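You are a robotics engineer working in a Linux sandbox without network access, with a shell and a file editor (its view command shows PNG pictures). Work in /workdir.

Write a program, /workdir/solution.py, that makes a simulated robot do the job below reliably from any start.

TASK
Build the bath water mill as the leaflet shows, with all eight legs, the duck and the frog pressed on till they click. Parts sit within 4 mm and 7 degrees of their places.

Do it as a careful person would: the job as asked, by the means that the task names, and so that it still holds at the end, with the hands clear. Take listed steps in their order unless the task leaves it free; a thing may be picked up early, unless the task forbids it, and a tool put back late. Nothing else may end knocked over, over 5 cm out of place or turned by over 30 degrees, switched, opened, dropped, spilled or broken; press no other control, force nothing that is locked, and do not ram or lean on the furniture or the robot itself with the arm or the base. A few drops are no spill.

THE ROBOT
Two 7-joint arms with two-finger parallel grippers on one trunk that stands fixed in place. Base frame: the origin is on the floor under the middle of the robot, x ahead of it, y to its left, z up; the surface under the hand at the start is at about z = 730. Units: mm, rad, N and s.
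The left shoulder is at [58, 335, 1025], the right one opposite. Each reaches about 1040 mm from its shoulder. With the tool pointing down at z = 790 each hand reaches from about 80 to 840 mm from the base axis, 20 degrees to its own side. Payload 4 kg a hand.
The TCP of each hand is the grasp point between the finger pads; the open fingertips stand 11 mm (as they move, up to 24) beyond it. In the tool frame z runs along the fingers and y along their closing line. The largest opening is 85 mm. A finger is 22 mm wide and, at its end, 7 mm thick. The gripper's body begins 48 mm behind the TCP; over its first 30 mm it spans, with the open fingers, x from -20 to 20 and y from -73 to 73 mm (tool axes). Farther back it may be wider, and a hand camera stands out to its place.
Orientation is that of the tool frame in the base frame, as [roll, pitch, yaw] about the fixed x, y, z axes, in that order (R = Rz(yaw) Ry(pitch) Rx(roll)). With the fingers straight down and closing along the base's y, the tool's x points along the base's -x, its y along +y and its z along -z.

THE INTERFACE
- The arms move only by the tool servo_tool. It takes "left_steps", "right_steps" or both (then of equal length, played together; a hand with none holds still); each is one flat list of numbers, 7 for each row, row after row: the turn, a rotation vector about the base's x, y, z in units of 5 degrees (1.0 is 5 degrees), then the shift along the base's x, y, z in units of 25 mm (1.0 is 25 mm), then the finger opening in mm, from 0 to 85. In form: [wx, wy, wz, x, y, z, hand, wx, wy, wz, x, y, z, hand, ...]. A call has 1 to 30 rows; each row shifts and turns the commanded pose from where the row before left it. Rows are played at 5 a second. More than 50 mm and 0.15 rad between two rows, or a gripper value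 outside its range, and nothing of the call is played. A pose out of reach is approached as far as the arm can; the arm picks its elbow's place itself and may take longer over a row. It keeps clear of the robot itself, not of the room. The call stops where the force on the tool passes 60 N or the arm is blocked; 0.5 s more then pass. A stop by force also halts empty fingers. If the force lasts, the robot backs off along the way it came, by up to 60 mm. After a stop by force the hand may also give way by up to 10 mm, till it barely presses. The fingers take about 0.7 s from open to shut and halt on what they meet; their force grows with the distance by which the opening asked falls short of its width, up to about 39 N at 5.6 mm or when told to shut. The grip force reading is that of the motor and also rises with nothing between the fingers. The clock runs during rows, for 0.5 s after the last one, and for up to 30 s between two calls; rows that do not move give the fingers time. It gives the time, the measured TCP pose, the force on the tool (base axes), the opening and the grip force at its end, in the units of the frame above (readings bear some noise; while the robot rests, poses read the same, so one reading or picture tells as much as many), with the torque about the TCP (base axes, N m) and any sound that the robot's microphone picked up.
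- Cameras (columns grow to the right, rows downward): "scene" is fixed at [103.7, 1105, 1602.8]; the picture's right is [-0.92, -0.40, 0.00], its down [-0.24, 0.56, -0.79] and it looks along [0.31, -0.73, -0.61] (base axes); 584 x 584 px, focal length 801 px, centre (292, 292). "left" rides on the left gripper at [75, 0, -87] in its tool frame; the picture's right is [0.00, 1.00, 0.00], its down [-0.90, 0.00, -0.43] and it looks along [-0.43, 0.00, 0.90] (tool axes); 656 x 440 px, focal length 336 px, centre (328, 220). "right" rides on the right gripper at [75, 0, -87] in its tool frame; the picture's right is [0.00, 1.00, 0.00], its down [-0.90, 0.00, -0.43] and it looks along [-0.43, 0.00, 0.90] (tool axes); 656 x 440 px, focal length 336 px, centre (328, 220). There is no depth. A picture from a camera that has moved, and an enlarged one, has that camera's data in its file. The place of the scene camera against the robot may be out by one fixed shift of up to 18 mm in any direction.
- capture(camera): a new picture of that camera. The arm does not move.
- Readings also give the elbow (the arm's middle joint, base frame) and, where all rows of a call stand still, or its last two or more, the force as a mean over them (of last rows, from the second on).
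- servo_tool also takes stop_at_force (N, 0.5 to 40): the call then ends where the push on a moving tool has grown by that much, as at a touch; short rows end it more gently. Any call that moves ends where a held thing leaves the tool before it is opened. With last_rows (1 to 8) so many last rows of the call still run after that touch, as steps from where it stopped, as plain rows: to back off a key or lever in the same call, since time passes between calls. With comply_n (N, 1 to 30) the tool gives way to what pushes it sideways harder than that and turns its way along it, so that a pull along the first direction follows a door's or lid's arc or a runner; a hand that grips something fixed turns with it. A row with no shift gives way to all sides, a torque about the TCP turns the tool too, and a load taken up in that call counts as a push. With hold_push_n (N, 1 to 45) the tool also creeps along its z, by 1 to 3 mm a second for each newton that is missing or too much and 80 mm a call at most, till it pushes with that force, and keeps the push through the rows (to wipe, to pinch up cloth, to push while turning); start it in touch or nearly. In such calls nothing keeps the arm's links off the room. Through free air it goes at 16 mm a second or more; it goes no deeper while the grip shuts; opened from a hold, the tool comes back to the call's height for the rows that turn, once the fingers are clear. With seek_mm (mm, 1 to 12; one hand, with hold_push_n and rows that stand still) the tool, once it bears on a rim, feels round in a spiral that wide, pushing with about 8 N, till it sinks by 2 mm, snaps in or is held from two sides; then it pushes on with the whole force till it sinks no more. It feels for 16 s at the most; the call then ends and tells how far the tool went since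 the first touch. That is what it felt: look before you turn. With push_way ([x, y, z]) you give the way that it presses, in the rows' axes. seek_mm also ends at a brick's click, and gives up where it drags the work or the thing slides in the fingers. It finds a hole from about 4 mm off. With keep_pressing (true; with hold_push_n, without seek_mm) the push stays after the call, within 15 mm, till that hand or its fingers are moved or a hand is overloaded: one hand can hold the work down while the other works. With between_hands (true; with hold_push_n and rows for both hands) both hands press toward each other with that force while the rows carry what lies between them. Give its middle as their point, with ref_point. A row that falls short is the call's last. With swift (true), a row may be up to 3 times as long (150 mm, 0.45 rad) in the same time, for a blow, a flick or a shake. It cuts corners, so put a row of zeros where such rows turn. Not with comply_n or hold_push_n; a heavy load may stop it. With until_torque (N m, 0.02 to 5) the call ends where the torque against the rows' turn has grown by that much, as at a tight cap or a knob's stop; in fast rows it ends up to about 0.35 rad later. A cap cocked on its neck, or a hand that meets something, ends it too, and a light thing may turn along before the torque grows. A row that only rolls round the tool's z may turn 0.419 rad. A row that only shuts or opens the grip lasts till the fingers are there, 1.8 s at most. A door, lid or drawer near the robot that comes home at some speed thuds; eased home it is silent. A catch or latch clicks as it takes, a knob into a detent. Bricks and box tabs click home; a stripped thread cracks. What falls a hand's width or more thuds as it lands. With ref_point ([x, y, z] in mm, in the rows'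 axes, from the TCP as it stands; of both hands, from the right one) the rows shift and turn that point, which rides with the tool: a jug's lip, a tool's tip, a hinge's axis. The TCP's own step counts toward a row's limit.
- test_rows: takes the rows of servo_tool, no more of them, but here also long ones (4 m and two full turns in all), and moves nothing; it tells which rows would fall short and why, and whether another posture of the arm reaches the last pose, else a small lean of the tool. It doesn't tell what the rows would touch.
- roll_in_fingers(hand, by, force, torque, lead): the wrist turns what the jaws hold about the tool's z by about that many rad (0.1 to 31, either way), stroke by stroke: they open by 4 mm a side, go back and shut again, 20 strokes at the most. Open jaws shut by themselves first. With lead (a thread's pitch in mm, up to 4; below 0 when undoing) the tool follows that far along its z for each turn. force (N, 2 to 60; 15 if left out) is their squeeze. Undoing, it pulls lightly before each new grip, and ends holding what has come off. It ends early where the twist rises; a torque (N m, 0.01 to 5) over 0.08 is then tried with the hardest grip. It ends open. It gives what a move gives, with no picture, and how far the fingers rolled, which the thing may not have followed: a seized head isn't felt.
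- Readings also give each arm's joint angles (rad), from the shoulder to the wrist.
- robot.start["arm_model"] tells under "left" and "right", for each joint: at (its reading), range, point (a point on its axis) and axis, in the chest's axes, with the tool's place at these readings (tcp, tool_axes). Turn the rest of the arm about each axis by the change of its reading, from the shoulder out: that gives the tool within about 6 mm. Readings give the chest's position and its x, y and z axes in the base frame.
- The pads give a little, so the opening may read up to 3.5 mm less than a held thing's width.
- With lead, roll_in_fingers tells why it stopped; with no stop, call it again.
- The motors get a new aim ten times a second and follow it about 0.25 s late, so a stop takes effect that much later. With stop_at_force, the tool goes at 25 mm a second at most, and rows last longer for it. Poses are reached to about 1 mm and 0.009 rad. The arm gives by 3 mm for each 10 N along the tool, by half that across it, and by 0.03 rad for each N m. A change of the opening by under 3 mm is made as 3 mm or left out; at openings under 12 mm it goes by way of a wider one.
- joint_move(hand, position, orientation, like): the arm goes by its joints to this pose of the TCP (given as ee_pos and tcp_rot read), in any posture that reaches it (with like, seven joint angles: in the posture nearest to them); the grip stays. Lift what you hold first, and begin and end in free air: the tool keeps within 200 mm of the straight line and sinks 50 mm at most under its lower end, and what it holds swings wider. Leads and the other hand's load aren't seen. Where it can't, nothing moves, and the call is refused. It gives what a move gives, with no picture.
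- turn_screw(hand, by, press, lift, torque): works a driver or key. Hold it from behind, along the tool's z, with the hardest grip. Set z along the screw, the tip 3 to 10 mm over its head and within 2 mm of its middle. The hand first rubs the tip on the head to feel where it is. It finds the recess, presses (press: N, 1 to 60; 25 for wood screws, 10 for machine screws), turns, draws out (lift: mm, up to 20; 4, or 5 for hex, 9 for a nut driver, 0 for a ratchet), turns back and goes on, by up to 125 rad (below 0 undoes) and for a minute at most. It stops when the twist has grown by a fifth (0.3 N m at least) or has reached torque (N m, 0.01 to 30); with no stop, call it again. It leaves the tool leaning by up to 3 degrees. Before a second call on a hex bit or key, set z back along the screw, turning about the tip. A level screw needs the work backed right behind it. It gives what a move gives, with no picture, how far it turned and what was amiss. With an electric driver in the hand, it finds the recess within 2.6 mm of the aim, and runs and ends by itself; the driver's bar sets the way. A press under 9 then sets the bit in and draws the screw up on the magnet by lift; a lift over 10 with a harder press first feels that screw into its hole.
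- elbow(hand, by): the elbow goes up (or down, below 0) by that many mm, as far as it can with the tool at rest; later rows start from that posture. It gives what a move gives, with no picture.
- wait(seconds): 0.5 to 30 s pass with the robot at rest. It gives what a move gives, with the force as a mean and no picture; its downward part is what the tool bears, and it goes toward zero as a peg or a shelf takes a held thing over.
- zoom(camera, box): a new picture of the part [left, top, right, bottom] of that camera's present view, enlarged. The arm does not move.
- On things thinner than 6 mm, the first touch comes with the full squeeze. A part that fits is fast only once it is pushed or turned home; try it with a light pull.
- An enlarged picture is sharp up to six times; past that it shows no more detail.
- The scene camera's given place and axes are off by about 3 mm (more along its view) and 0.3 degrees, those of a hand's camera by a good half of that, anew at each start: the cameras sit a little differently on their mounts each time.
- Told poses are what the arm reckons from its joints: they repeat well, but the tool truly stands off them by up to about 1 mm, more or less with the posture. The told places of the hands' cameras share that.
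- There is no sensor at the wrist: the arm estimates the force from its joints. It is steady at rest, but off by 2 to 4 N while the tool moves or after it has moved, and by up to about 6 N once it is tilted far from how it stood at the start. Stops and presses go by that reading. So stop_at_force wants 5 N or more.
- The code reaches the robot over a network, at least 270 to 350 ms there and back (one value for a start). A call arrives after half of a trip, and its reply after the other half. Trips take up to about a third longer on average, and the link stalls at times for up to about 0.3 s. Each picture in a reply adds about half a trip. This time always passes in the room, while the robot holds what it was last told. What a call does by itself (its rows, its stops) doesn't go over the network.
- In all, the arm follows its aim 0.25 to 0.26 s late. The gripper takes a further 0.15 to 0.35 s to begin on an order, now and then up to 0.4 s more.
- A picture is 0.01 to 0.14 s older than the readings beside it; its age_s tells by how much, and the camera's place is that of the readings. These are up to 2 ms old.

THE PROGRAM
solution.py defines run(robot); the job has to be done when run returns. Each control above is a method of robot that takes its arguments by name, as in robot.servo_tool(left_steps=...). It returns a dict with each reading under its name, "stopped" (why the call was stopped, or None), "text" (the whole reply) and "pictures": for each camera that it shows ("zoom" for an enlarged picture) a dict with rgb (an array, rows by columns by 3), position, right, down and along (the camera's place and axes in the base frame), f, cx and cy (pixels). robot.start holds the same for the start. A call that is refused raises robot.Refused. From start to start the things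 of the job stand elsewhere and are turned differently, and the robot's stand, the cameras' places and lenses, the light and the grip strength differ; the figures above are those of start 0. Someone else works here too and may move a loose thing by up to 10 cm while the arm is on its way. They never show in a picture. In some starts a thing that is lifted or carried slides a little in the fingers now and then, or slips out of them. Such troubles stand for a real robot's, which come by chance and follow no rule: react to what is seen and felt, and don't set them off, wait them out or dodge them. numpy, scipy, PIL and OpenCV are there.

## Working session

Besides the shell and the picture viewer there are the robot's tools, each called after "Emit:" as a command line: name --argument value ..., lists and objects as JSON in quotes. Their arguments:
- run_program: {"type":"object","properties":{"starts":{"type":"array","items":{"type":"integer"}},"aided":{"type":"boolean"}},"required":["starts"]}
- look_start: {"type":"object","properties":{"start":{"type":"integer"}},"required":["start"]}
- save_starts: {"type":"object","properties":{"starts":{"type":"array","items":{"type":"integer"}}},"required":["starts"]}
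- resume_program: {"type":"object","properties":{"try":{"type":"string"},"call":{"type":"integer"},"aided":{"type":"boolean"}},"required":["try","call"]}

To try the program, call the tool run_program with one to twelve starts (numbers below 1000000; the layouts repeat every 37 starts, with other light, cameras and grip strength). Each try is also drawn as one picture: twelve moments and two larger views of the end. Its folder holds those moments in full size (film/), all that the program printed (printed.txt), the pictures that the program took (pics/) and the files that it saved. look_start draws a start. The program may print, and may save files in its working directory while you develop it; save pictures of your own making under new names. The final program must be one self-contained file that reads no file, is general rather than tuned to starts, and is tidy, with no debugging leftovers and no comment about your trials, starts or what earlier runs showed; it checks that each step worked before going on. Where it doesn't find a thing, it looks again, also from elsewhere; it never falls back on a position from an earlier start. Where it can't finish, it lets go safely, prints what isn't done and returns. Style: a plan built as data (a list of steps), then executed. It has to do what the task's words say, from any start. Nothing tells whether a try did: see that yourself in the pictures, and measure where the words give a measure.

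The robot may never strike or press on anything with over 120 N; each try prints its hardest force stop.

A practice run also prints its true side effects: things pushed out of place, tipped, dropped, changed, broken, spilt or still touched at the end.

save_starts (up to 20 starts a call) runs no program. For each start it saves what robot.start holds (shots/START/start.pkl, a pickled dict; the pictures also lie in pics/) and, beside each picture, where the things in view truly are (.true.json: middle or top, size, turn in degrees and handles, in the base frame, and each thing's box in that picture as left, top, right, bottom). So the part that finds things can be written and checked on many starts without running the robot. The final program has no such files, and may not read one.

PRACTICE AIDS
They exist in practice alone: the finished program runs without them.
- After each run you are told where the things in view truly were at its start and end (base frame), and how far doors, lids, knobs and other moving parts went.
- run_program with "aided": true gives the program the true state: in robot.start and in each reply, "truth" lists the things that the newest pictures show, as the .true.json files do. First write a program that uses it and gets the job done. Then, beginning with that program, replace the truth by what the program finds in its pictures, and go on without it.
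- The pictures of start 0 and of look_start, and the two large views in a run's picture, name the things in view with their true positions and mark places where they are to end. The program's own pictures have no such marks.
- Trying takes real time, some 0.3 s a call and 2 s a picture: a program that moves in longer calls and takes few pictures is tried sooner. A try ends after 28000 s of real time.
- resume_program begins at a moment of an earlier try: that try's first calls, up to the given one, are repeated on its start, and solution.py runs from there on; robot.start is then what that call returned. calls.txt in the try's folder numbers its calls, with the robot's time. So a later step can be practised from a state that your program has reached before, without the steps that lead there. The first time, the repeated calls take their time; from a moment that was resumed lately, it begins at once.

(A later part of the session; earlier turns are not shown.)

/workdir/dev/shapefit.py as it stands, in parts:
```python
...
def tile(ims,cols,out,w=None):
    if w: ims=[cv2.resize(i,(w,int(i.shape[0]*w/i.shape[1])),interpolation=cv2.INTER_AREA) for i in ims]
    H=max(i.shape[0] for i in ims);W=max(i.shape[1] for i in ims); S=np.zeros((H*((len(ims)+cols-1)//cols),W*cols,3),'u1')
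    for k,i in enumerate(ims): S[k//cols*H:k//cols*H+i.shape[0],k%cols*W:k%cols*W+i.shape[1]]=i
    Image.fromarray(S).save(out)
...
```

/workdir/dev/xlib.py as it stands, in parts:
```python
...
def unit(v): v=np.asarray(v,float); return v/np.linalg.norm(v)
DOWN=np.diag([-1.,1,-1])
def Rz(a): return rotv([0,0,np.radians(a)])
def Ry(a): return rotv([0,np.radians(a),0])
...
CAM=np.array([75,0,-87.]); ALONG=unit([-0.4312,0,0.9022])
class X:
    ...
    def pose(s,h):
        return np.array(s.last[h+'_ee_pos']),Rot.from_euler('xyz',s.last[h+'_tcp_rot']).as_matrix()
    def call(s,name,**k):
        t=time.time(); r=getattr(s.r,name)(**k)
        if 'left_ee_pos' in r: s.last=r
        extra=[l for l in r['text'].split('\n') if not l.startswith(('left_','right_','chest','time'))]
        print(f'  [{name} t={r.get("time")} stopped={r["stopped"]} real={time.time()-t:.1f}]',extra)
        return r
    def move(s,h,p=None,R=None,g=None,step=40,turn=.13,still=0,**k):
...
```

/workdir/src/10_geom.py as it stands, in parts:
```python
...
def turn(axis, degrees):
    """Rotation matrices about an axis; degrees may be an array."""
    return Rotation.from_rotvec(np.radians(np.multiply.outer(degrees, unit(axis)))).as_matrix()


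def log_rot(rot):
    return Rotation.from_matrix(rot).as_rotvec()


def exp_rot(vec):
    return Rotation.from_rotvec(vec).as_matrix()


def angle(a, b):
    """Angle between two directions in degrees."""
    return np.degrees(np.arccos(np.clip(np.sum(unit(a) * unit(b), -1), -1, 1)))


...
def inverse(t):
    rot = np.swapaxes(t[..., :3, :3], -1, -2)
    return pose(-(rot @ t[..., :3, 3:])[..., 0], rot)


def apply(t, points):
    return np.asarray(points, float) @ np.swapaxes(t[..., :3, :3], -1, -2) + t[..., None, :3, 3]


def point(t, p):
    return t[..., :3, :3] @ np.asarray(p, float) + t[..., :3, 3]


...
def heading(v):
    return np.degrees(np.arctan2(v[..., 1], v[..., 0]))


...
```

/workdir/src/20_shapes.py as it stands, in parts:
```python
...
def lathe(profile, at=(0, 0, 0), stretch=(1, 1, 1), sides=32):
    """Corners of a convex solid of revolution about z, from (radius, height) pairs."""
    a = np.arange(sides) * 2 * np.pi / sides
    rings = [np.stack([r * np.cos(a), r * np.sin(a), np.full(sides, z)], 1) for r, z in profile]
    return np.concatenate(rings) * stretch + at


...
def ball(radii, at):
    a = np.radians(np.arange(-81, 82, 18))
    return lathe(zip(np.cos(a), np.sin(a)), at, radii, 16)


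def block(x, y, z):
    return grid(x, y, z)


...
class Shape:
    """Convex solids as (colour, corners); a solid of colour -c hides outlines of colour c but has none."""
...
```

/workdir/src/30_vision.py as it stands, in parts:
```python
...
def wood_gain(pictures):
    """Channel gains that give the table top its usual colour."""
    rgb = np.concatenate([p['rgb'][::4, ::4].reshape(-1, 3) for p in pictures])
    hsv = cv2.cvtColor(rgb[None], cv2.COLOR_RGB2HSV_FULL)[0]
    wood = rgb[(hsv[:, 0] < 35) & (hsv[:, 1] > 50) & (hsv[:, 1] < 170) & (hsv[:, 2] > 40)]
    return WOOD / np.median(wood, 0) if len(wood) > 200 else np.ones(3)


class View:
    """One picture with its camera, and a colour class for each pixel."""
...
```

View /workdir/tmp/a.png

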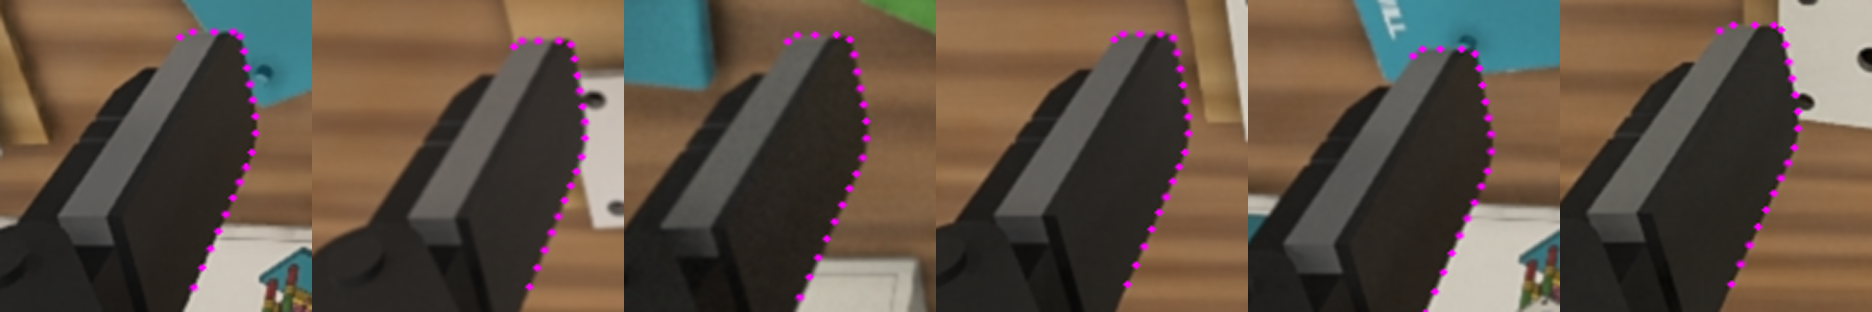

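```bash
cd /workdir; cat > src/40_chain.py <<'E'
# ---------------------------------------------------------------- arm kinematics

SWIVELS = np.radians(np.arange(-105, 106, 15))


def zyz(rot):
    """Euler angles about z, y, z with the middle one positive."""
    return np.stack([np.arctan2(rot[..., 1, 2], rot[..., 0, 2]), np.arccos(np.clip(rot[..., 2, 2], -1, 1)),
                     np.arctan2(rot[..., 2, 1], -rot[..., 2, 0])], -1)


class Chain:
    """One arm as a ball-jointed shoulder, an elbow and a ball-jointed wrist."""

    def __init__(self, model, chest):
        self.at, self.limits = np.array(model['at']), np.array(model['range'])
        self.points, self.axes = apply(chest, model['point']), unit(model['axis']) @ chest[:3, :3].T
        self.tool = chest @ pose(model['tcp'], np.array(model['tool_axes']).T)
        links = self.links(np.zeros(7))
        self.signs = np.array([np.sign((links[i, :3, :3] @ self.axes[i])[2 - i % 2]) for i in range(7)])
        self.tool_at_zero = (links[6] @ self.tool)[:3, :3]
        self.shoulder = self.points[1]
        self.upper = np.linalg.norm(self.points[3] - self.points[1])
        self.fore = np.linalg.norm(self.points[5] - self.points[3])
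        self.hand = np.linalg.norm(self.tool[:3, 3] - self.points[5])

    def links(self, q):
        """How each link has moved from the start, for joint angles q."""
        out, total = [], np.eye(4)
        for i in range(7):
            rot = exp_rot(np.multiply.outer(q[..., i] - self.at[i], self.axes[i]))
            total = total @ pose(self.points[i] - rot @ self.points[i], rot)
            out.append(total)
        return np.stack(out, -3)

    def forward(self, q):
        """Tool pose, elbow and wrist for joint angles q."""
        links = self.links(q)
        return (links[..., 6, :, :] @ self.tool, point(links[..., 3, :, :], self.points[3]),
                point(links[..., 5, :, :], self.points[5]))

    def postures(self, tools):
        """For n tool poses, all postures: joint angles (n, k, 7), room to the limits (rad), elbows."""
        wrist = tools[:, :3, 3] - self.hand * tools[:, :3, 2] - self.shoulder
        span = np.linalg.norm(wrist, axis=1)[:, None, None]
        line = unit(wrist)[:, None]
        up = unit(EZ - line * line[..., 2:])
        out = up * np.cos(SWIVELS)[:, None] + np.cross(line, up) * np.sin(SWIVELS)[:, None]
        lean = np.clip((self.upper ** 2 + span ** 2 - self.fore ** 2) / (2 * self.upper * span), -1, 1)
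        upper = line * lean + out * np.sqrt(1 - lean ** 2)
        fore, hinge = unit(wrist[:, None] - self.upper * upper), np.cross(out, line)
        frames = [np.stack([np.cross(hinge, z), hinge, z], -1) for z in (upper, fore)]
        rest = np.swapaxes(frames[1], -1, -2) @ (tools[:, None, :3, :3] @ self.tool_at_zero.T)
        q = np.concatenate([zyz(frames[0]), np.radians(angle(upper, fore))[..., None], zyz(rest)], -1)
        q = np.concatenate([q, q * (1, 1, 1, 1, 1, -1, 1) + (0, 0, 0, 0, np.pi, 0, np.pi)], 1)
        q = (q * self.signs + np.pi) % (2 * np.pi) - np.pi
        room = np.minimum(q - self.limits[:, 0], self.limits[:, 1] - q)
        room[..., 3] = np.minimum(room[..., 3], q[..., 3] - 0.3)
        return q, room.min(-1), np.tile(self.shoulder + self.upper * upper, (1, 2, 1))


E
cat > dev/e3.py <<'E'
import contextlib,pickle,time
PADS_=None
def pads():
    a=np.radians(np.arange(0,91,22.5)); prof=[(0.3+s*(6.1+4.8*np.cos(b)),5.9+4.8*np.sin(b)) for s in(-1,1) for b in a]+[(-10.6,-26),(11.2,-26)]
    S=[]
    for s in(-1,1):
        S.append((DARK,np.array([(x,s*y,z) for x,z in prof for y in(42.5,49)])))
        S.append((-DARK,block((-10,10),(s*46.5,s*57.5),(-45,6))))
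        S.append((-DARK,block((-20,20),(s*38.5,s*57.5),(-45,-24))))
    return Shape(S)
AX=np.array([[0,1,0],[-0.9026,0,-0.4304],[-0.4304,0,0.9026]])
def calib(p):
    p=dict(p); p.update(position=np.array([75,0,-87.3]),right=AX[0],down=AX[1],along=AX[2])
    T=fit(pads(),pose(),[View(p,wood_gain([p]),dark=.58)],spread=(.01,.01,.01,3,3,3),reaches=(5,3,2,1,.8,.8))
    return -AX@T[:3,3]
LEG=Shape([(RED,rod(10.5,0,49.5)),(RED,lathe([(5,48),(5,58.9),(3.2,61)]))])
BASE=Shape([(TEAL,np.concatenate([ball((5.6,)*3,(x*114.4,y*69.4,z)) for x in(-1,1) for y in(-1,1) for z in (8,11.2)]))])
def run(robot):
  with open('log.txt','w') as f, contextlib.redirect_stdout(f):
    x=X(robot); h='left'; st=robot.start
    ch=Chain(st['arm_model'][h],pose(st['chest position'],np.array(st['chest axes']).T))
    sh=calib(st['pictures'][h]); g=wood_gain([st['pictures'][h]]); print(sh)
    def T(): p,R=x.pose(h); return pose(p,R)
    def view():
        p=x.call('capture',camera=h)['pictures'][h]; t=T()
        print('   cam in tool',(t[:3,:3].T@(p['position']-t[:3,3])).round(2),np.degrees(log_rot(np.array([p['right'],p['down'],p['along']]).T@AX@t[:3,:3].T)).round(2))
        return View(p,g,sh)
    def jm(t,k=None):
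        q,room,el=ch.postures(t[None]); q0=np.array(x.last[h+'_joint angles'])
        if k is None: k=np.argmax(np.minimum(room[0],.4)-.03*np.abs(q[0]-q0).sum(1))
        r=x.call('joint_move',hand=h,position=t[:3,3].tolist(),orientation=Rot.from_matrix(t[:3,:3]).as_euler('xyz').tolist(),like=q[0,k].tolist())
        print('  jm',k,room[0,k].round(2),q[0,k].round(2),np.round(r[h+'_joint angles'],2),(T()[:3,3]-t[:3,3]).round(1),np.degrees(log_rot(T()[:3,:3]@t[:3,:3].T)).round(2),'fk',(ch.forward(np.array(r[h+'_joint angles']))[0][:3,3]-T()[:3,3]).round(1))
    x.move('right',[400,-450,1050])
    B=pose([593,100,730],turn(EZ,-157))
    for yaw,tilt,k in((0,0,None),(90,10,None),(180,25,None),(-90,0,None),(-45,-20,5),(-45,-20,9)):
        R=Rz(yaw)@Ry(tilt)@DOWN
        try: jm(pose(np.array([593,100,745])-R@(CAM+ALONG*260),R),k)
        except robot.Refused as e: print(e); continue
        b=fit(BASE,B,[view()],spread=(.1,.1,20,30,30,30)); print('   base',b[:3,3].round(1),heading(b[:3,0]).round(2))
        x.move(h,T()[:3,3]+[0,0,-30])
        b=fit(BASE,B,[view()],spread=(.1,.1,20,30,30,30)); print('   base',b[:3,3].round(1),heading(b[:3,0]).round(2))
    for i in range(3):
        r=x.call('servo_tool',left_steps=[0,0,0,0,0,0,85]); print(r['left_ee_pos'],r['left_tcp_rot'])
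    for i in range(4):
        r=x.call('servo_tool',left_steps=[0,0,0,.02,0,0,85]); print(r['left_ee_pos'],r['left_tcp_rot'])
    jm(pose([485,342,870],DOWN))
    L=fit(LEG,pose([485,342,738]),[view()],spread=(1,1,1,30,30,30)); print('leg',L[:3,3])
    x.move(h,[*L[:2,3],738+47],DOWN,g=40); x.move(h,g=0); x.move(h,T()[:3,3]+[0,0,80])
    v=view(); G=inverse(T())@fit(LEG,pose([*T()[:2,3],T()[2,3]-47]),[v],spread=(3,3,3,30,30,30)); print('in hand',G[:3,3].round(2),G[:3,2].round(3))
    S=point(B,(95,-16,16)); jm(pose(S+[0,0,47+60],DOWN)); x.move(h,S+[0,0,47+22],DOWN)
    for i in range(2):
        v=view(); b=fit(BASE,B,[v],spread=(.1,.1,20,30,30,.7)); l=fit(LEG,T()@G,[v],spread=(3,3,3,30,30,30)); S=point(b,(95,-16,16))
        print('base',b[:3,3].round(1),'stud',S.round(1),'leg',l[:3,3].round(1),l[:3,2].round(3),'in hand',(inverse(T())@l)[:3,3].round(2))
        x.move(h,T()[:3,3]+S+[0,0,15]-l[:3,3],DOWN)
    print('STEP')
    for i in range(14):
        r=x.call('servo_tool',left_steps=[0,0,0,0,0,-2/25,0]); print(r['left_ee_pos'],r['left_ft_force'],r['left_wrist_torque'])
        if r['left_ft_force'][2]>35: break
    view(); x.move(h,g=45); x.move(h,T()[:3,3]+[0,0,50]); view()
E
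cat src/10* src/20* src/30* src/40* dev/xlib.py dev/e3.py > solution.py
```

```text
(no output)
```

Emit:
run_program --starts '[0]' --aided true

```text
start 0: the program ran to its end; ended at 110 s after 62 calls; force stops 0; side effects: none; picture: runs/007_start0/film.png
truly, at the start (base frame, mm): water mill base middle [593.0, 100.0, 744.0], turned -157.0 degrees; yellow notched beam middle [610.0, 370.0, 755.0], turned -90.0 degrees; yellow notched beam middle [681.0, 356.0, 755.0], turned -79.0 degrees; orange paddle wheel middle [612.0, -122.0, 774.0], turned -87.0 degrees; pink paddle wheel middle [617.0, -229.0, 774.0], turned -87.0 degrees; white mill deck middle [721.0, -200.0, 764.0], turned -87.0 degrees; blue mill hopper middle [433.0, -86.0, 751.0], turned 45.0 degrees; blue mill hopper middle [431.0, -197.0, 751.0], turned -64.0 degrees; red mill leg middle [437.0, 319.0, 744.0], turned 136.0 degrees; green mill leg middle [427.0, 527.0, 741.0], turned -47.0 degrees; red mill leg middle [571.0, 521.0, 742.0], turned -152.0 degrees; green mill leg middle [570.0, 327.0, 749.0], turned 167.0 degrees; red mill leg middle [485.0, 342.0, 768.0], turned -90.0 degrees; green mill leg middle [501.0, 413.0, 748.0], turned 171.0 degrees; red mill leg middle [407.0, 396.0, 741.0], turned 48.0 degrees; green mill leg middle [411.0, 351.0, 740.0], turned -141.0 degrees
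truly, at the end (base frame, mm): water mill base middle [593.0, 100.0, 744.0], turned -157.0 degrees; yellow notched beam middle [610.0, 370.0, 755.0], turned -90.0 degrees; yellow notched beam middle [681.0, 356.0, 755.0], turned -79.0 degrees; orange paddle wheel middle [612.0, -122.0, 774.0], turned -87.0 degrees; pink paddle wheel middle [617.0, -229.0, 774.0], turned -87.0 degrees; white mill deck middle [721.0, -200.0, 764.0], turned -87.0 degrees; blue mill hopper middle [433.0, -86.0, 751.0], turned 45.0 degrees; blue mill hopper middle [431.0, -197.0, 751.0], turned -64.0 degrees; red mill leg middle [436.0, 319.0, 744.0], turned 137.0 degrees; green mill leg middle [427.0, 527.0, 741.0], turned -47.0 degrees; red mill leg middle [571.0, 521.0, 742.0], turned -152.0 degrees; green mill leg middle [570.0, 327.0, 749.0], turned 167.0 degrees; red mill leg middle [536.0, 80.0, 757.0], turned -87.0 degrees; green mill leg middle [501.0, 413.0, 749.0], turned 171.0 degrees; red mill leg middle [407.0, 396.0, 741.0], turned 48.0 degrees; green mill leg middle [411.0, 351.0, 740.0], turned -141.0 degrees
```

```bash
cd /workdir; d=$(ls -d runs/*|tail -1); cat $d/log.txt | grep -v capture | sed -e 's/"left joints allow[^"]*"//' -e 's/stopped=None//' | cut -c1-220
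```

```text
[-1.32991525  1.41107593  0.76810087]
  [servo_tool t=3.2  real=0.8] ["right joints allow a turn about the tool's z of: [6.283, -0.698]"]
  move right [ 399.9 -449.  1049.6] err [-0.1  1.  -0.4] [0. 0. 0.] F [-0.9, -0.8, 0.1] T [0.03, -0.15, 0.02] w 85.1 0.0 q [-1.297, 0.389, -1.323, 1.676, 0.386, 1.379, 3.058]
  [joint_move t=14.7  real=2.8] []
  jm 19 0.64 [-0.06  0.91 -1.02  1.56  1.51 -1.41  0.44] [ 0.64  0.71  0.38  1.37  2.86 -1.12 -0.22] [0.1 0.  0.4] [-0.21  0.11  0.02] fk [252.5  98.8 225.6]
   cam in tool [ 7.547e+01 -8.000e-02 -8.725e+01] [ 0.09 -0.04 -0.11]
   base [592.5  99.8 731. ] -158.99
  [servo_tool t=16.5  real=0.3] []
  move left [555.7 100.2 862.3] err [-0.3  0.2 -0.7] [ 0.06  0.06 -0.  ] F [-0.6, -0.4, 0.4] T [0.01, -0.09, 0.04] w 85.1 0.1 q [0.684, 0.756, 0.454, 1.412, 2.786, -1.056, -0.162]
   cam in tool [ 75.76   0.1  -87.37] [ 0.05 -0.08 -0.12]
   base [591.8 103.  730.5] -154.8
  [joint_move t=34.1  real=5.1] []
  jm 24 0.65 [ 0.69  0.83  0.7   1.55 -1.28 -1.39 -0.21] [-0.07  0.89 -0.86  1.27 -2.61 -1.14 -2.31] [-0.4 -0.2  0.4] [ 0.09 -0.09 -0.17] fk [  71.8 -137.1  322.3]
   cam in tool [ 74.82   0.17 -87.12] [ 0.12 -0.12 -0.05]
   base [598.8  91.3 729.4] -149.7
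  [servo_tool t=35.7  real=0.5] []
  move left [592.8  88.8 867.2] err [ 0.2 -0.1  0. ] [ 0.11 -0.   -0.11] F [-1.5, 0.1, 0.6] T [-0.08, -0.23, -0.05] w 85.1 0.0 q [-0.061, 0.925, -0.833, 1.304, -2.588, -1.08, -2.32]
   cam in tool [ 74.57   0.26 -86.88] [ 0.01 -0.1   0.06]
   base [593. 100. 730.] -157.0
  [joint_move t=45.0  real=2.8] []
  jm 25 0.41 [ 1.24  0.82  1.16  1.59 -1.72 -1.63 -0.91] [ 0.84  0.54  0.43  1.81 -0.01  0.45 -0.5 ] [-0.4  0.6  0.5] [0.08 0.13 0.04] fk [-56.5  59.5  54.1]
   cam in tool [ 74.72   0.36 -87.27] [ 0.1  -0.07 -0.03]
   base [592.  102.7 743.5] -154.64
  [servo_tool t=46.8  real=0.5] []
  move left [564.2 100.2 864. ] err [ 0.3 -0.4 -0.9] [ 0.   -0.    0.11] F [0.3, -0.1, -0.8] T [0.0, -0.04, -0.07] w 85.1 0.0 q [0.831, 0.595, 0.41, 1.843, -0.026, 0.363, -0.508]
   cam in tool [ 74.72   0.32 -87.49] [ 0.09 -0.05 -0.13]
   base [592.6  99.7 739.3] -157.98
  [joint_move t=52.9  real=1.9] []
  jm 1 0.42 [-0.19  1.31 -1.72  1.55 -1.31  1.63 -1.4 ] [ 0.2   0.76 -0.28  1.27  0.21  1.14 -2.06] [-0.2  0.5 -0.8] [-0.11  0.09  0.01] fk [-62.5  64.2 103.5]
   cam in tool [ 74.83  -0.72 -87.45] [ 0.06 -0.06 -0.07]
   base [589.  113.4 729.4] -164.48
  [servo_tool t=54.7  real=0.4] []
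  move left [593.  137.1 862.5] err [ 0.2 -0.5  0.7] [0. 0. 0.] F [0.1, -0.7, 0.1] T [-0.03, 0.13, 0.1] w 85.1 0.2 q [0.204, 0.792, -0.264, 1.306, 0.209, 1.07, -2.065]
   cam in tool [ 75.23  -0.72 -87.05] [ 0.07 -0.03 -0.09]
   base [594.6  96.  730.7] -154.33
  [joint_move t=59.0  real=1.4] []
  jm 5 0.27 [-0.35  0.66 -0.89  1.59 -1.5   1.65 -2.78] [ 0.44  0.5   0.29  1.93 -0.69  0.53 -1.99] [-0.1  0.2  0. ] [-0.13 -0.1  -0.08] fk [-65.6  -8.4  85.7]
   cam in tool [ 75.64  -0.3  -87.33] [ 0.08 -0.12 -0.15]
   base [593.6  98.6 725.5] -156.51
  [servo_tool t=60.8  real=0.5] []
  move left [532.5 160.2 841.5] err [ 0.  -0.4  0.5] [-0.01 -0.07 -0.1 ] F [-0.4, -0.2, 1.3] T [0.0, 0.01, 0.01] w 85.1 0.0 q [0.391, 0.552, 0.225, 1.957, -0.757, 0.452, -1.909]
   cam in tool [ 75.29  -0.22 -87.52] [ 0.12 -0.01 -0.08]
   base [589.4 101.5 734.6] -156.7
  [joint_move t=63.5  real=0.9] []
  jm 9 0.15 [ 0.84  0.66  0.89  1.59 -1.59  1.82 -2.91] [ 0.71  0.56  0.68  1.93 -0.94  0.68 -1.78] [0.1 0.1 0.1] [0.18 0.23 0.15] fk [-86.5 -10.7  69.7]
   cam in tool [ 75.64  -0.26 -87.22] [ 0.05 -0.06 -0.04]
   base [591.7  99.9 730.1] -156.41
  [servo_tool t=65.1  real=0.4] []
  move left [533.  160.5 840.4] err [ 0.3  0.  -0.7] [-0.04  0.04 -0.02] F [0.5, 0.0, 0.0] T [-0.05, 0.1, -0.05] w 85.1 0.0 q [0.656, 0.609, 0.611, 1.96, -1.038, 0.62, -1.684]
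   cam in tool [ 75.77  -0.92 -87.69] [ 0.08 -0.07  0.  ]
   base [593.1 100.2 729.7] -156.6
  [servo_tool t=66.8  real=0.4] []
[532.9, 160.6, 840.7] [-3.141, 0.344, 2.359]
  [servo_tool t=68.0  real=0.3] []
[532.9, 160.5, 840.7] [-3.141, 0.344, 2.359]
  [servo_tool t=69.0  real=0.3] []
[532.9, 160.6, 840.7] [-3.141, 0.344, 2.359]
  [servo_tool t=70.1  real=0.3] []
[532.9, 160.6, 840.7] [-3.141, 0.344, 2.359]
  [servo_tool t=71.2  real=0.3] []
[534.1, 160.2, 841.0] [-3.141, 0.344, 2.359]
  [servo_tool t=72.5  real=0.6] []
[534.0, 160.2, 840.9] [-3.141, 0.344, 2.359]
  [servo_tool t=73.7  real=0.3] []
[535.1, 160.7, 840.9] [-3.141, 0.344, 2.359]
  [joint_move t=77.0  real=1.0] []
  jm 7 0.4 [-0.02  0.49  0.    1.59 -1.68  1.64 -2.49] [ 0.65  0.68  1.04  1.87 -0.69  1.01 -2.44] [-0.1 -0.3  0.1] [-0.03  0.   -0.21] fk [-42.1 -96.4  49.9]
   cam in tool [ 7.5e+01 -2.0e-02 -8.7e+01] [ 0.17  0.03 -0.11]
leg [489.76777302 342.95955318 738.00214596]
  [servo_tool t=79.8  real=0.7] []
  move left [490.  343.3 784.8] err [ 0.2  0.3 -0.2] [0.09 0.   0.09] F [0.3, 0.4, 0.6] T [-0.1, 0.0, -0.11] w 39.6 0.0 q [0.545, 0.822, 0.894, 1.925, -0.871, 0.84, -2.314]
  [servo_tool t=81.5  real=0.8] []
  move left [490.  343.3 785. ] err [0.  0.  0.2] [0. 0. 0.] F [0.3, 0.4, 0.7] T [-0.12, -0.02, -0.08] w 20.9 38.5 q [0.545, 0.822, 0.894, 1.925, -0.871, 0.838, -2.314]
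  [servo_tool t=82.8  real=1.0] []
  move left [489.8 343.6 864.8] err [-0.2  0.3 -0.2] [ 0.11 -0.11  0.  ] F [0.6, -2.0, -0.3] T [0.22, 0.08, -0.13] w 20.9 38.6 q [0.63, 0.689, 1.028, 1.859, -0.7, 1.004, -2.442]
   cam in tool [ 75.62   0.44 -87.55] [-0.    0.02 -0.08]
in hand [ 0.73  1.41 47.02] [-0.013 -0.011 -1.   ]
  [joint_move t=86.0  real=1.4] []
  jm 8 0.47 [ 0.77  0.7   0.4   1.57 -1.88  1.57 -2.48] [ 1.22  1.15  1.5   1.6  -1.15  1.5  -2.79] [-0.3 -0.3 -0.2] [0.02 0.   0.03] fk [-95.9 106.2  35.6]
  [servo_tool t=87.0  real=0.5] []
  move left [499.8  78.5 814.8] err [ 0.5  0.9 -0.2] [0.02 0.   0.03] F [0.4, -0.5, 0.6] T [0.03, 0.0, -0.03] w 20.9 39.4 q [1.208, 1.196, 1.45, 1.637, -1.201, 1.435, -2.761]
   cam in tool [ 75.8    0.28 -87.5 ] [ 0.05 -0.07 -0.08]
base [595.1 103.3 730. ] stud [501.7  79.7 746. ] leg [493.1  77.9 767.9] [0.016 0.014 1.   ] in hand [ 6.75 -0.57 46.94]
  [servo_tool t=88.6  real=0.6] []
  move left [508.6  79.6 808.2] err [ 0.2 -0.6  0.2] [0.02 0.   0.03] F [0.4, -0.3, 0.0] T [0.04, 0.04, -0.08] w 20.9 38.8 q [1.183, 1.208, 1.435, 1.613, -1.21, 1.429, -2.765]
   cam in tool [ 75.6    0.18 -87.3 ] [ 0.04 -0.07 -0.11]
base [597.  100.7 729.4] stud [503.   79.7 745.4] leg [502.4  78.8 761.3] [ 0.013 -0.01   1.   ] in hand [ 6.22 -0.82 46.94]
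  [servo_tool t=90.4  real=0.6] []
  move left [509.   81.  807.3] err [-0.2  0.5 -0. ] [0.02 0.   0.03] F [0.1, -1.0, -0.2] T [0.04, 0.04, -0.12] w 20.9 38.4 q [1.182, 1.21, 1.435, 1.616, -1.213, 1.428, -2.759]
STEP
  [servo_tool t=91.4  real=0.5] []
[508.8, 80.9, 805.1] [-0.1, -1.2, -0.4] [-0.08, -0.03, -0.14]
  [servo_tool t=92.6  real=0.5] []
[509.0, 80.8, 803.7] [0.0, -1.6, 0.9] [0.07, 0.03, -0.1]
  [servo_tool t=93.7  real=0.5] []
[509.0, 80.9, 803.7] [-0.3, -1.2, 4.0] [0.07, 0.11, -0.11]
  [servo_tool t=94.8  real=0.8] []
[509.1, 80.9, 803.6] [-1.5, -1.0, 7.7] [0.08, 0.21, -0.1]
  [servo_tool t=95.8  real=0.6] []
[509.2, 80.9, 803.6] [-2.4, -0.5, 11.5] [0.08, 0.27, -0.12]
  [servo_tool t=97.0  real=0.6] []
[509.3, 80.9, 803.6] [-3.2, 0.0, 15.3] [0.08, 0.35, -0.13]
  [servo_tool t=98.0  real=0.6] []
[509.3, 80.9, 803.6] [-2.5, 0.6, 18.6] [0.09, 0.35, -0.14]
  [servo_tool t=99.1  real=0.6] []
[509.8, 81.1, 803.7] [-2.9, 1.1, 22.2] [0.04, 0.4, -0.14]
  [servo_tool t=100.2  real=0.7] []
[511.3, 81.1, 803.2] [-1.3, 1.3, 24.0] [-0.01, 0.3, -0.04]
  [servo_tool t=101.3  real=0.5] []
[511.7, 81.1, 803.0] [0.2, 0.9, 26.2] [-0.04, 0.25, -0.03]
  [servo_tool t=102.3  real=0.5] []
[513.8, 80.9, 801.6] [2.7, 0.7, 26.4] [-0.01, 0.19, -0.01]
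  [servo_tool t=103.4  real=0.5] []
[514.7, 80.7, 800.6] [4.4, 0.0, 27.7] [0.04, 0.13, 0.04]
  [servo_tool t=104.4  real=0.5] []
[516.4, 80.7, 798.7] [7.3, 0.3, 27.9] [-0.04, 0.11, -0.02]
  [servo_tool t=105.5  real=0.7] []
[517.6, 80.6, 796.3] [8.8, -0.6, 27.8] [-0.01, 0.02, -0.04]
   cam in tool [ 7.534e+01 -5.000e-02 -8.727e+01] [ 0.02  0.02 -0.07]
  [servo_tool t=108.3  real=1.1] []
  move left [517.7  80.4 795.9] err [ 0.1 -0.2 -0.4] [-0.    0.11  0.  ] F [-0.1, -1.3, 0.1] T [-0.01, -0.04, 0.05] w 45.5 0.2 q [1.169, 1.227, 1.419, 1.614, -1.244, 1.401, -2.751]
  [servo_tool t=109.7  real=0.4] []
  move left [508.6  80.1 829.2] err [ -9.1  -0.3 -16.7] [ 0.7   0.8  -0.52] F [-0.2, -1.6, -0.4] T [0.11, -0.2, 0.01] w 45.5 0.1 q [1.189, 1.171, 1.45, 1.599, -1.171, 1.447, -2.775]
   cam in tool [ 75.13   0.22 -87.45] [ 0.08  0.   -0.01]
```

```bash
cd /workdir; sed -i '/^def unit/d' dev/xlib.py; sed -i 's/^CAM=.*/CAM=np.array([75,0,-87.]); ALONG=np.array([-0.4304,0,0.9026])/' dev/xlib.py
python3 - <<'E'
s=open('dev/e3.py').read()
s=s.replace("""        print('   cam in tool'""","""        p2=dict(p); p2.update(position=point(t,(75,0,-87.3)),right=t[:3,:3]@AX[0],down=t[:3,:3]@AX[1],along=t[:3,:3]@AX[2]); x.v2=View(p2,g,sh)
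        if 0: print('   cam in tool'""")
s=s.replace("heading(b[:3,0]).round(2))","heading(b[:3,0]).round(2),'by tcp',fit(BASE,B,[x.v2],spread=(.1,.1,20,30,30,30))[:3,3].round(1))")
s=s.replace("""    for i in range(3):
        r=x.call('servo_tool',left_steps=[0,0,0,0,0,0,85]); print(r['left_ee_pos'],r['left_tcp_rot'])
""","")
s=s.replace("print(r['left_ee_pos'],r['left_tcp_rot'])","print(r['left_ee_pos'],r['left_tcp_rot'],fit(BASE,B,[view()],spread=(.1,.1,20,30,30,30))[:3,3].round(2),fit(BASE,B,[x.v2],spread=(.1,.1,20,30,30,30))[:3,3].round(2))")
s=s.replace("range(14)","range(20)")
open('dev/e3.py','w').write(s)
E
cat src/10* src/20* src/30* src/40* dev/xlib.py dev/e3.py > solution.py
```

```text
(no output)
```

Emit:
run_program --starts '[0]' --aided true

```text
start 0: the program ran to its end; ended at 118 s after 69 calls; force stops 0; side effects: none; picture: runs/008_start0/film.png
truly, at the start (base frame, mm): water mill base middle [593.0, 100.0, 744.0], turned -157.0 degrees; yellow notched beam middle [610.0, 370.0, 755.0], turned -90.0 degrees; yellow notched beam middle [681.0, 356.0, 755.0], turned -79.0 degrees; orange paddle wheel middle [612.0, -122.0, 774.0], turned -87.0 degrees; pink paddle wheel middle [617.0, -229.0, 774.0], turned -87.0 degrees; white mill deck middle [721.0, -200.0, 764.0], turned -87.0 degrees; blue mill hopper middle [433.0, -86.0, 751.0], turned 45.0 degrees; blue mill hopper middle [431.0, -197.0, 751.0], turned -64.0 degrees; red mill leg middle [437.0, 319.0, 744.0], turned 136.0 degrees; green mill leg middle [427.0, 527.0, 741.0], turned -47.0 degrees; red mill leg middle [571.0, 521.0, 742.0], turned -152.0 degrees; green mill leg middle [570.0, 327.0, 749.0], turned 167.0 degrees; red mill leg middle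 [485.0, 342.0, 768.0], turned -90.0 degrees; green mill leg middle [501.0, 413.0, 748.0], turned 171.0 degrees; red mill leg middle [407.0, 396.0, 741.0], turned 48.0 degrees; green mill leg middle [411.0, 351.0, 740.0], turned -141.0 degrees
truly, at the end (base frame, mm): water mill base middle [593.0, 101.0, 744.0], turned -157.0 degrees; yellow notched beam middle [610.0, 370.0, 755.0], turned -90.0 degrees; yellow notched beam middle [681.0, 356.0, 755.0], turned -79.0 degrees; orange paddle wheel middle [612.0, -122.0, 774.0], turned -87.0 degrees; pink paddle wheel middle [617.0, -229.0, 774.0], turned -87.0 degrees; white mill deck middle [721.0, -200.0, 764.0], turned -87.0 degrees; blue mill hopper middle [433.0, -86.0, 751.0], turned 45.0 degrees; blue mill hopper middle [431.0, -197.0, 751.0], turned -64.0 degrees; red mill leg middle [436.0, 319.0, 744.0], turned 137.0 degrees; green mill leg middle [427.0, 527.0, 741.0], turned -47.0 degrees; red mill leg middle [571.0, 521.0, 742.0], turned -152.0 degrees; green mill leg middle [570.0, 327.0, 749.0], turned 167.0 degrees; red mill leg middle [499.0, 78.0, 777.0], turned -90.0 degrees; green mill leg middle [501.0, 413.0, 749.0], turned 171.0 degrees; red mill leg middle [407.0, 396.0, 741.0], turned 48.0 degrees; green mill leg middle [411.0, 351.0, 740.0], turned -141.0 degrees
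```

```bash
cd /workdir; d=$(ls -d runs/*|tail -1); cat $d/log.txt | grep -v capture | sed -e 's/"left joints allow[^"]*"//' -e 's/stopped=None//' | grep -v 'servo_tool.*\[\]$' | sed -e 's/ F .* q / q /'| cut -c1-190
```

```text
[-1.49083398  0.72412448  0.05247967]
  [servo_tool t=3.2  real=0.9] ["right joints allow a turn about the tool's z of: [6.283, -0.698]"]
  move right [ 400.3 -448.8 1049.5] err [ 0.3  1.2 -0.5] [0. 0. 0.] q [-1.293, 0.391, -1.321, 1.676, 0.386, 1.379, 3.058]
  [joint_move t=5.6  real=0.6] []
  jm 4 0.74 [-0.06  0.91 -1.02  1.35  0.77  1.31  2.16] [-0.04  0.91 -0.99  1.34  0.76  1.29  2.17] [-0.4 -0.7 -0.1] [0.09 0.   0.09] fk [0.5 0.5 0.1]
   base [592.8 101.  729.7] -156.76 by tcp [593.2 100.4 729.5]
  move left [556.1  99.3 863.5] err [0.4 0.  0.9] [-0.11 -0.   -0.07] q [-0.038, 0.946, -0.967, 1.375, 0.789, 1.227, 2.149]
   base [593.  100.6 729.2] -156.77 by tcp [593.2  99.8 730. ]
  [joint_move t=12.9  real=1.3] []
  jm 4 0.84 [-0.12  0.93 -1.    1.27  0.65  1.2   0.75] [-0.1   0.94 -0.96  1.26  0.62  1.18  0.78] [0.3 0.4 0.1] [0.09 0.09 0.09] fk [0.1 0.3 0.1]
   base [592.4 101.2 729.4] -156.75 by tcp [592.2 100.7 729.5]
  move left [592.9  89.2 866.9] err [-0.4 -0.5  0. ] [ 0.    0.   -0.11] q [-0.098, 0.965, -0.93, 1.3, 0.644, 1.117, 0.763]
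   base [592.5 100.9 729.7] -156.78 by tcp [592.6 100.9 730. ]
  [joint_move t=23.3  real=1.9] []
  jm 4 0.74 [-0.13  0.82 -1.16  1.79  1.33  1.06 -1.55] [-0.1   0.81 -1.09  1.78  1.31  1.   -1.53] [ 0.6  0.2 -0.1] [-0.19  0.08  0.03] fk [-0.4  0.1  0.3]
   base [592.1 100.4 729.1] -156.8 by tcp [592.3  99.9 729.4]
  move left [563.4  99.9 864.3] err [-1.2 -0.3  0. ] [0.1  0.   0.05] q [-0.082, 0.857, -1.051, 1.812, 1.391, 0.977, -1.611]
   base [592.3 100.2 729.7] -156.83 by tcp [592.2 100.  729.3]
  [joint_move t=29.4  real=0.9] []
  jm 4 0.62 [-0.1   0.93 -1.    1.26  0.77  1.34 -2.43] [-0.12  0.97 -1.04  1.25  0.82  1.35 -2.45] [-0.6  0.3 -0.4] [ 0.    0.09 -0.1 ] fk [-0.5 -0.4 -0.2]
   base [592.8 100.2 729.6] -156.77 by tcp [592.5  99.9 729.4]
  move left [592.8 136.5 863.1] err [ 0.4 -0.7  0.8] [-0.   -0.13  0.  ] q [-0.11, 1.002, -1.011, 1.292, 0.838, 1.286, -2.47]
   base [592.9 100.2 729.5] -156.75 by tcp [593.5  99.8 729.9]
  [joint_move t=48.5  real=4.0] []
  jm 5 0.04 [-0.35  0.66 -0.89  1.91  0.71  0.55  3.02] [-0.37  0.7  -0.92  1.89  0.78  0.57  2.97] [ 0.3  0.2 -0.1] [ 0.18 -0.01  0.27] fk [-0.3 -0.7  0.4]
   base [592.9 100.8 729.5] -156.81 by tcp [593.6 100.8 729.8]
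  move left [532.8 159.8 841.2] err [-0.3 -0.6  0.2] [-0.08  0.08 -0.5 ] q [-0.36, 0.764, -0.911, 1.922, 0.927, 0.529, 2.855]
   base [592.6 101.  729.8] -156.79 by tcp [593.1 100.6 730. ]
  [joint_move t=65.1  real=3.5] []
  jm 9 0.63 [ 0.84  0.66  0.89  1.91 -1.1   0.81 -1.68] [ 0.84  0.62  0.89  1.94 -1.08  0.79 -1.67] [ 0.1 -0.2 -0.4] [ 0.34 -0.09 -0.19] fk [-0.4  0.4 -0.1]
   base [593.  100.8 729.5] -156.81 by tcp [593.6 100.6 729.8]
  move left [532.4 160.  841.1] err [-0.5  0.   0.4] [-0.31  0.07  0.36] q [0.792, 0.668, 0.827, 1.97, -1.176, 0.742, -1.576]
   base [592.5 100.9 729.8] -156.79 by tcp [593.2 100.9 729.7]
[533.5, 160.5, 841.4] [3.141, 0.351, 2.36] [592.97 100.89 729.75] [593.47 100.9  730.26]
[533.4, 160.4, 841.3] [3.141, 0.351, 2.36] [592.89 100.9  729.71] [593.39 100.84 730.09]
[534.9, 160.0, 841.3] [3.141, 0.351, 2.36] [592.66 101.08 729.8 ] [593.58 100.92 730.16]
[534.7, 160.1, 841.2] [3.141, 0.351, 2.36] [592.67 101.1  729.76] [593.39 101.06 729.99]
  [joint_move t=77.8  real=0.8] []
  jm 10 0.69 [ 0.7   0.8   1.19  1.84 -0.83  1.11 -2.34] [ 0.71  0.76  1.2   1.87 -0.81  1.11 -2.33] [-0.5  0.   0.1] [-0.09  0.11  0.02] fk [ 0.1 -0.1  0.2]
leg [494.85954681 343.09458685 719.07998448]
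  move left [495.2 343.1 784.9] err [ 0.3  0.  -0.1] [ 0.03 -0.17 -0.09] q [0.616, 0.904, 1.045, 1.913, -0.988, 0.951, -2.218]
  move left [495.2 342.9 785.2] err [ 0.  -0.2  0.3] [0. 0. 0.] q [0.616, 0.904, 1.045, 1.913, -0.988, 0.951, -2.218]
  move left [495.7 343.2 865. ] err [ 0.5  0.3 -0.2] [ 0.06 -0.    0.  ] q [0.688, 0.775, 1.171, 1.845, -0.812, 1.094, -2.342]
in hand [10.08  0.39 48.59] [-0.006 -0.003 -1.   ]
  [joint_move t=86.5  real=1.1] []
  jm 13 0.31 [ 1.18  1.36  1.73  1.55 -1.36  1.73 -2.73] [ 1.22  1.29  1.7   1.61 -1.29  1.68 -2.72] [-0.7 -0.1 -0.4] [-0.09 -0.17 -0.02] fk [ 0.2 -0.   0.5]
  move left [500.4  77.9 815.8] err [1.1 0.3 0.8] [ 0.21 -0.   -0.02] q [1.218, 1.34, 1.639, 1.63, -1.333, 1.623, -2.716]
base [592.8 100.5 730. ] stud [499.2  77.8 746. ] leg [489.4  77.8 767.6] [ 0.008 -0.006  1.   ] in hand [11.01 -0.32 48.16]
  move left [509.9  78.  808.2] err [-0.3  0.1 -0.9] [-0.09  0.29 -0.09] q [1.192, 1.36, 1.634, 1.602, -1.358, 1.63, -2.717]
base [592.9 100.9 729.9] stud [499.3  78.  745.9] leg [499.5  77.9 760.8] [0.012 0.001 1.   ] in hand [10.12 -0.08 47.5 ]
  move left [509.4  77.5 808.8] err [-0.2 -0.7  0.5] [ 0.03 -0.29 -0.09] q [1.201, 1.36, 1.637, 1.611, -1.36, 1.623, -2.716]
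STEP
[509.6, 77.4, 806.5] [-1.5, -0.6, 0.1] [-0.01, -0.31, -0.07]
[509.6, 77.6, 804.4] [-1.0, -1.0, 0.3] [0.0, -0.22, 0.06]
[509.6, 77.7, 802.6] [-1.0, -1.0, 0.0] [0.09, -0.19, 0.04]
[509.5, 77.8, 801.2] [-1.0, -1.0, 0.3] [0.13, -0.07, 0.01]
[509.7, 77.5, 798.9] [-1.2, -1.2, 0.3] [0.01, -0.08, -0.12]
[509.6, 77.6, 796.8] [-0.9, -0.7, 0.2] [-0.06, -0.05, -0.06]
[509.3, 78.4, 794.3] [-0.7, -2.0, 0.2] [0.12, -0.17, 0.01]
[509.4, 78.3, 794.3] [-0.7, -1.6, 2.5] [0.15, -0.14, 0.0]
[509.5, 78.3, 794.2] [-1.5, -1.1, 6.6] [0.16, -0.07, -0.01]
[509.7, 78.2, 794.1] [-2.1, -0.9, 10.2] [0.17, 0.02, -0.02]
[510.2, 77.7, 794.3] [-3.3, -0.4, 14.0] [0.17, 0.1, -0.01]
  [servo_tool t=104.2  real=0.5] [, 'heard: snap']
[509.6, 77.6, 793.2] [-4.7, -0.1, 15.8] [0.15, 0.09, 0.08]
[509.6, 77.6, 793.2] [-5.0, 0.5, 19.8] [0.22, 0.13, 0.08]
[509.6, 77.6, 793.2] [-5.9, 0.9, 23.4] [0.24, 0.16, 0.07]
[509.7, 77.6, 793.2] [-6.7, 1.3, 27.5] [0.24, 0.24, 0.04]
[509.7, 77.6, 793.1] [-7.8, 1.7, 30.8] [0.24, 0.28, 0.06]
[509.8, 77.6, 792.9] [-8.5, 2.0, 34.1] [0.23, 0.31, 0.06]
[510.9, 77.7, 788.9] [-3.4, -0.1, 29.6] [0.1, 0.34, -0.05]
[511.2, 77.7, 788.5] [-4.1, 0.6, 32.6] [0.14, 0.43, -0.01]
[511.7, 77.7, 787.4] [-2.9, 0.8, 34.1] [0.2, 0.41, -0.02]
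  move left [511.7  78.1 787.2] err [ 0.   0.4 -0.2] [ 0.11  0.11 -0.07] q [1.194, 1.386, 1.604, 1.618, -1.388, 1.59, -2.71]
  move left [509.1  77.9 819.3] err [ -2.6  -0.2 -17.9] [-0.   -0.11 -0.11] q [1.201, 1.328, 1.632, 1.606, -1.33, 1.616, -2.719]
```

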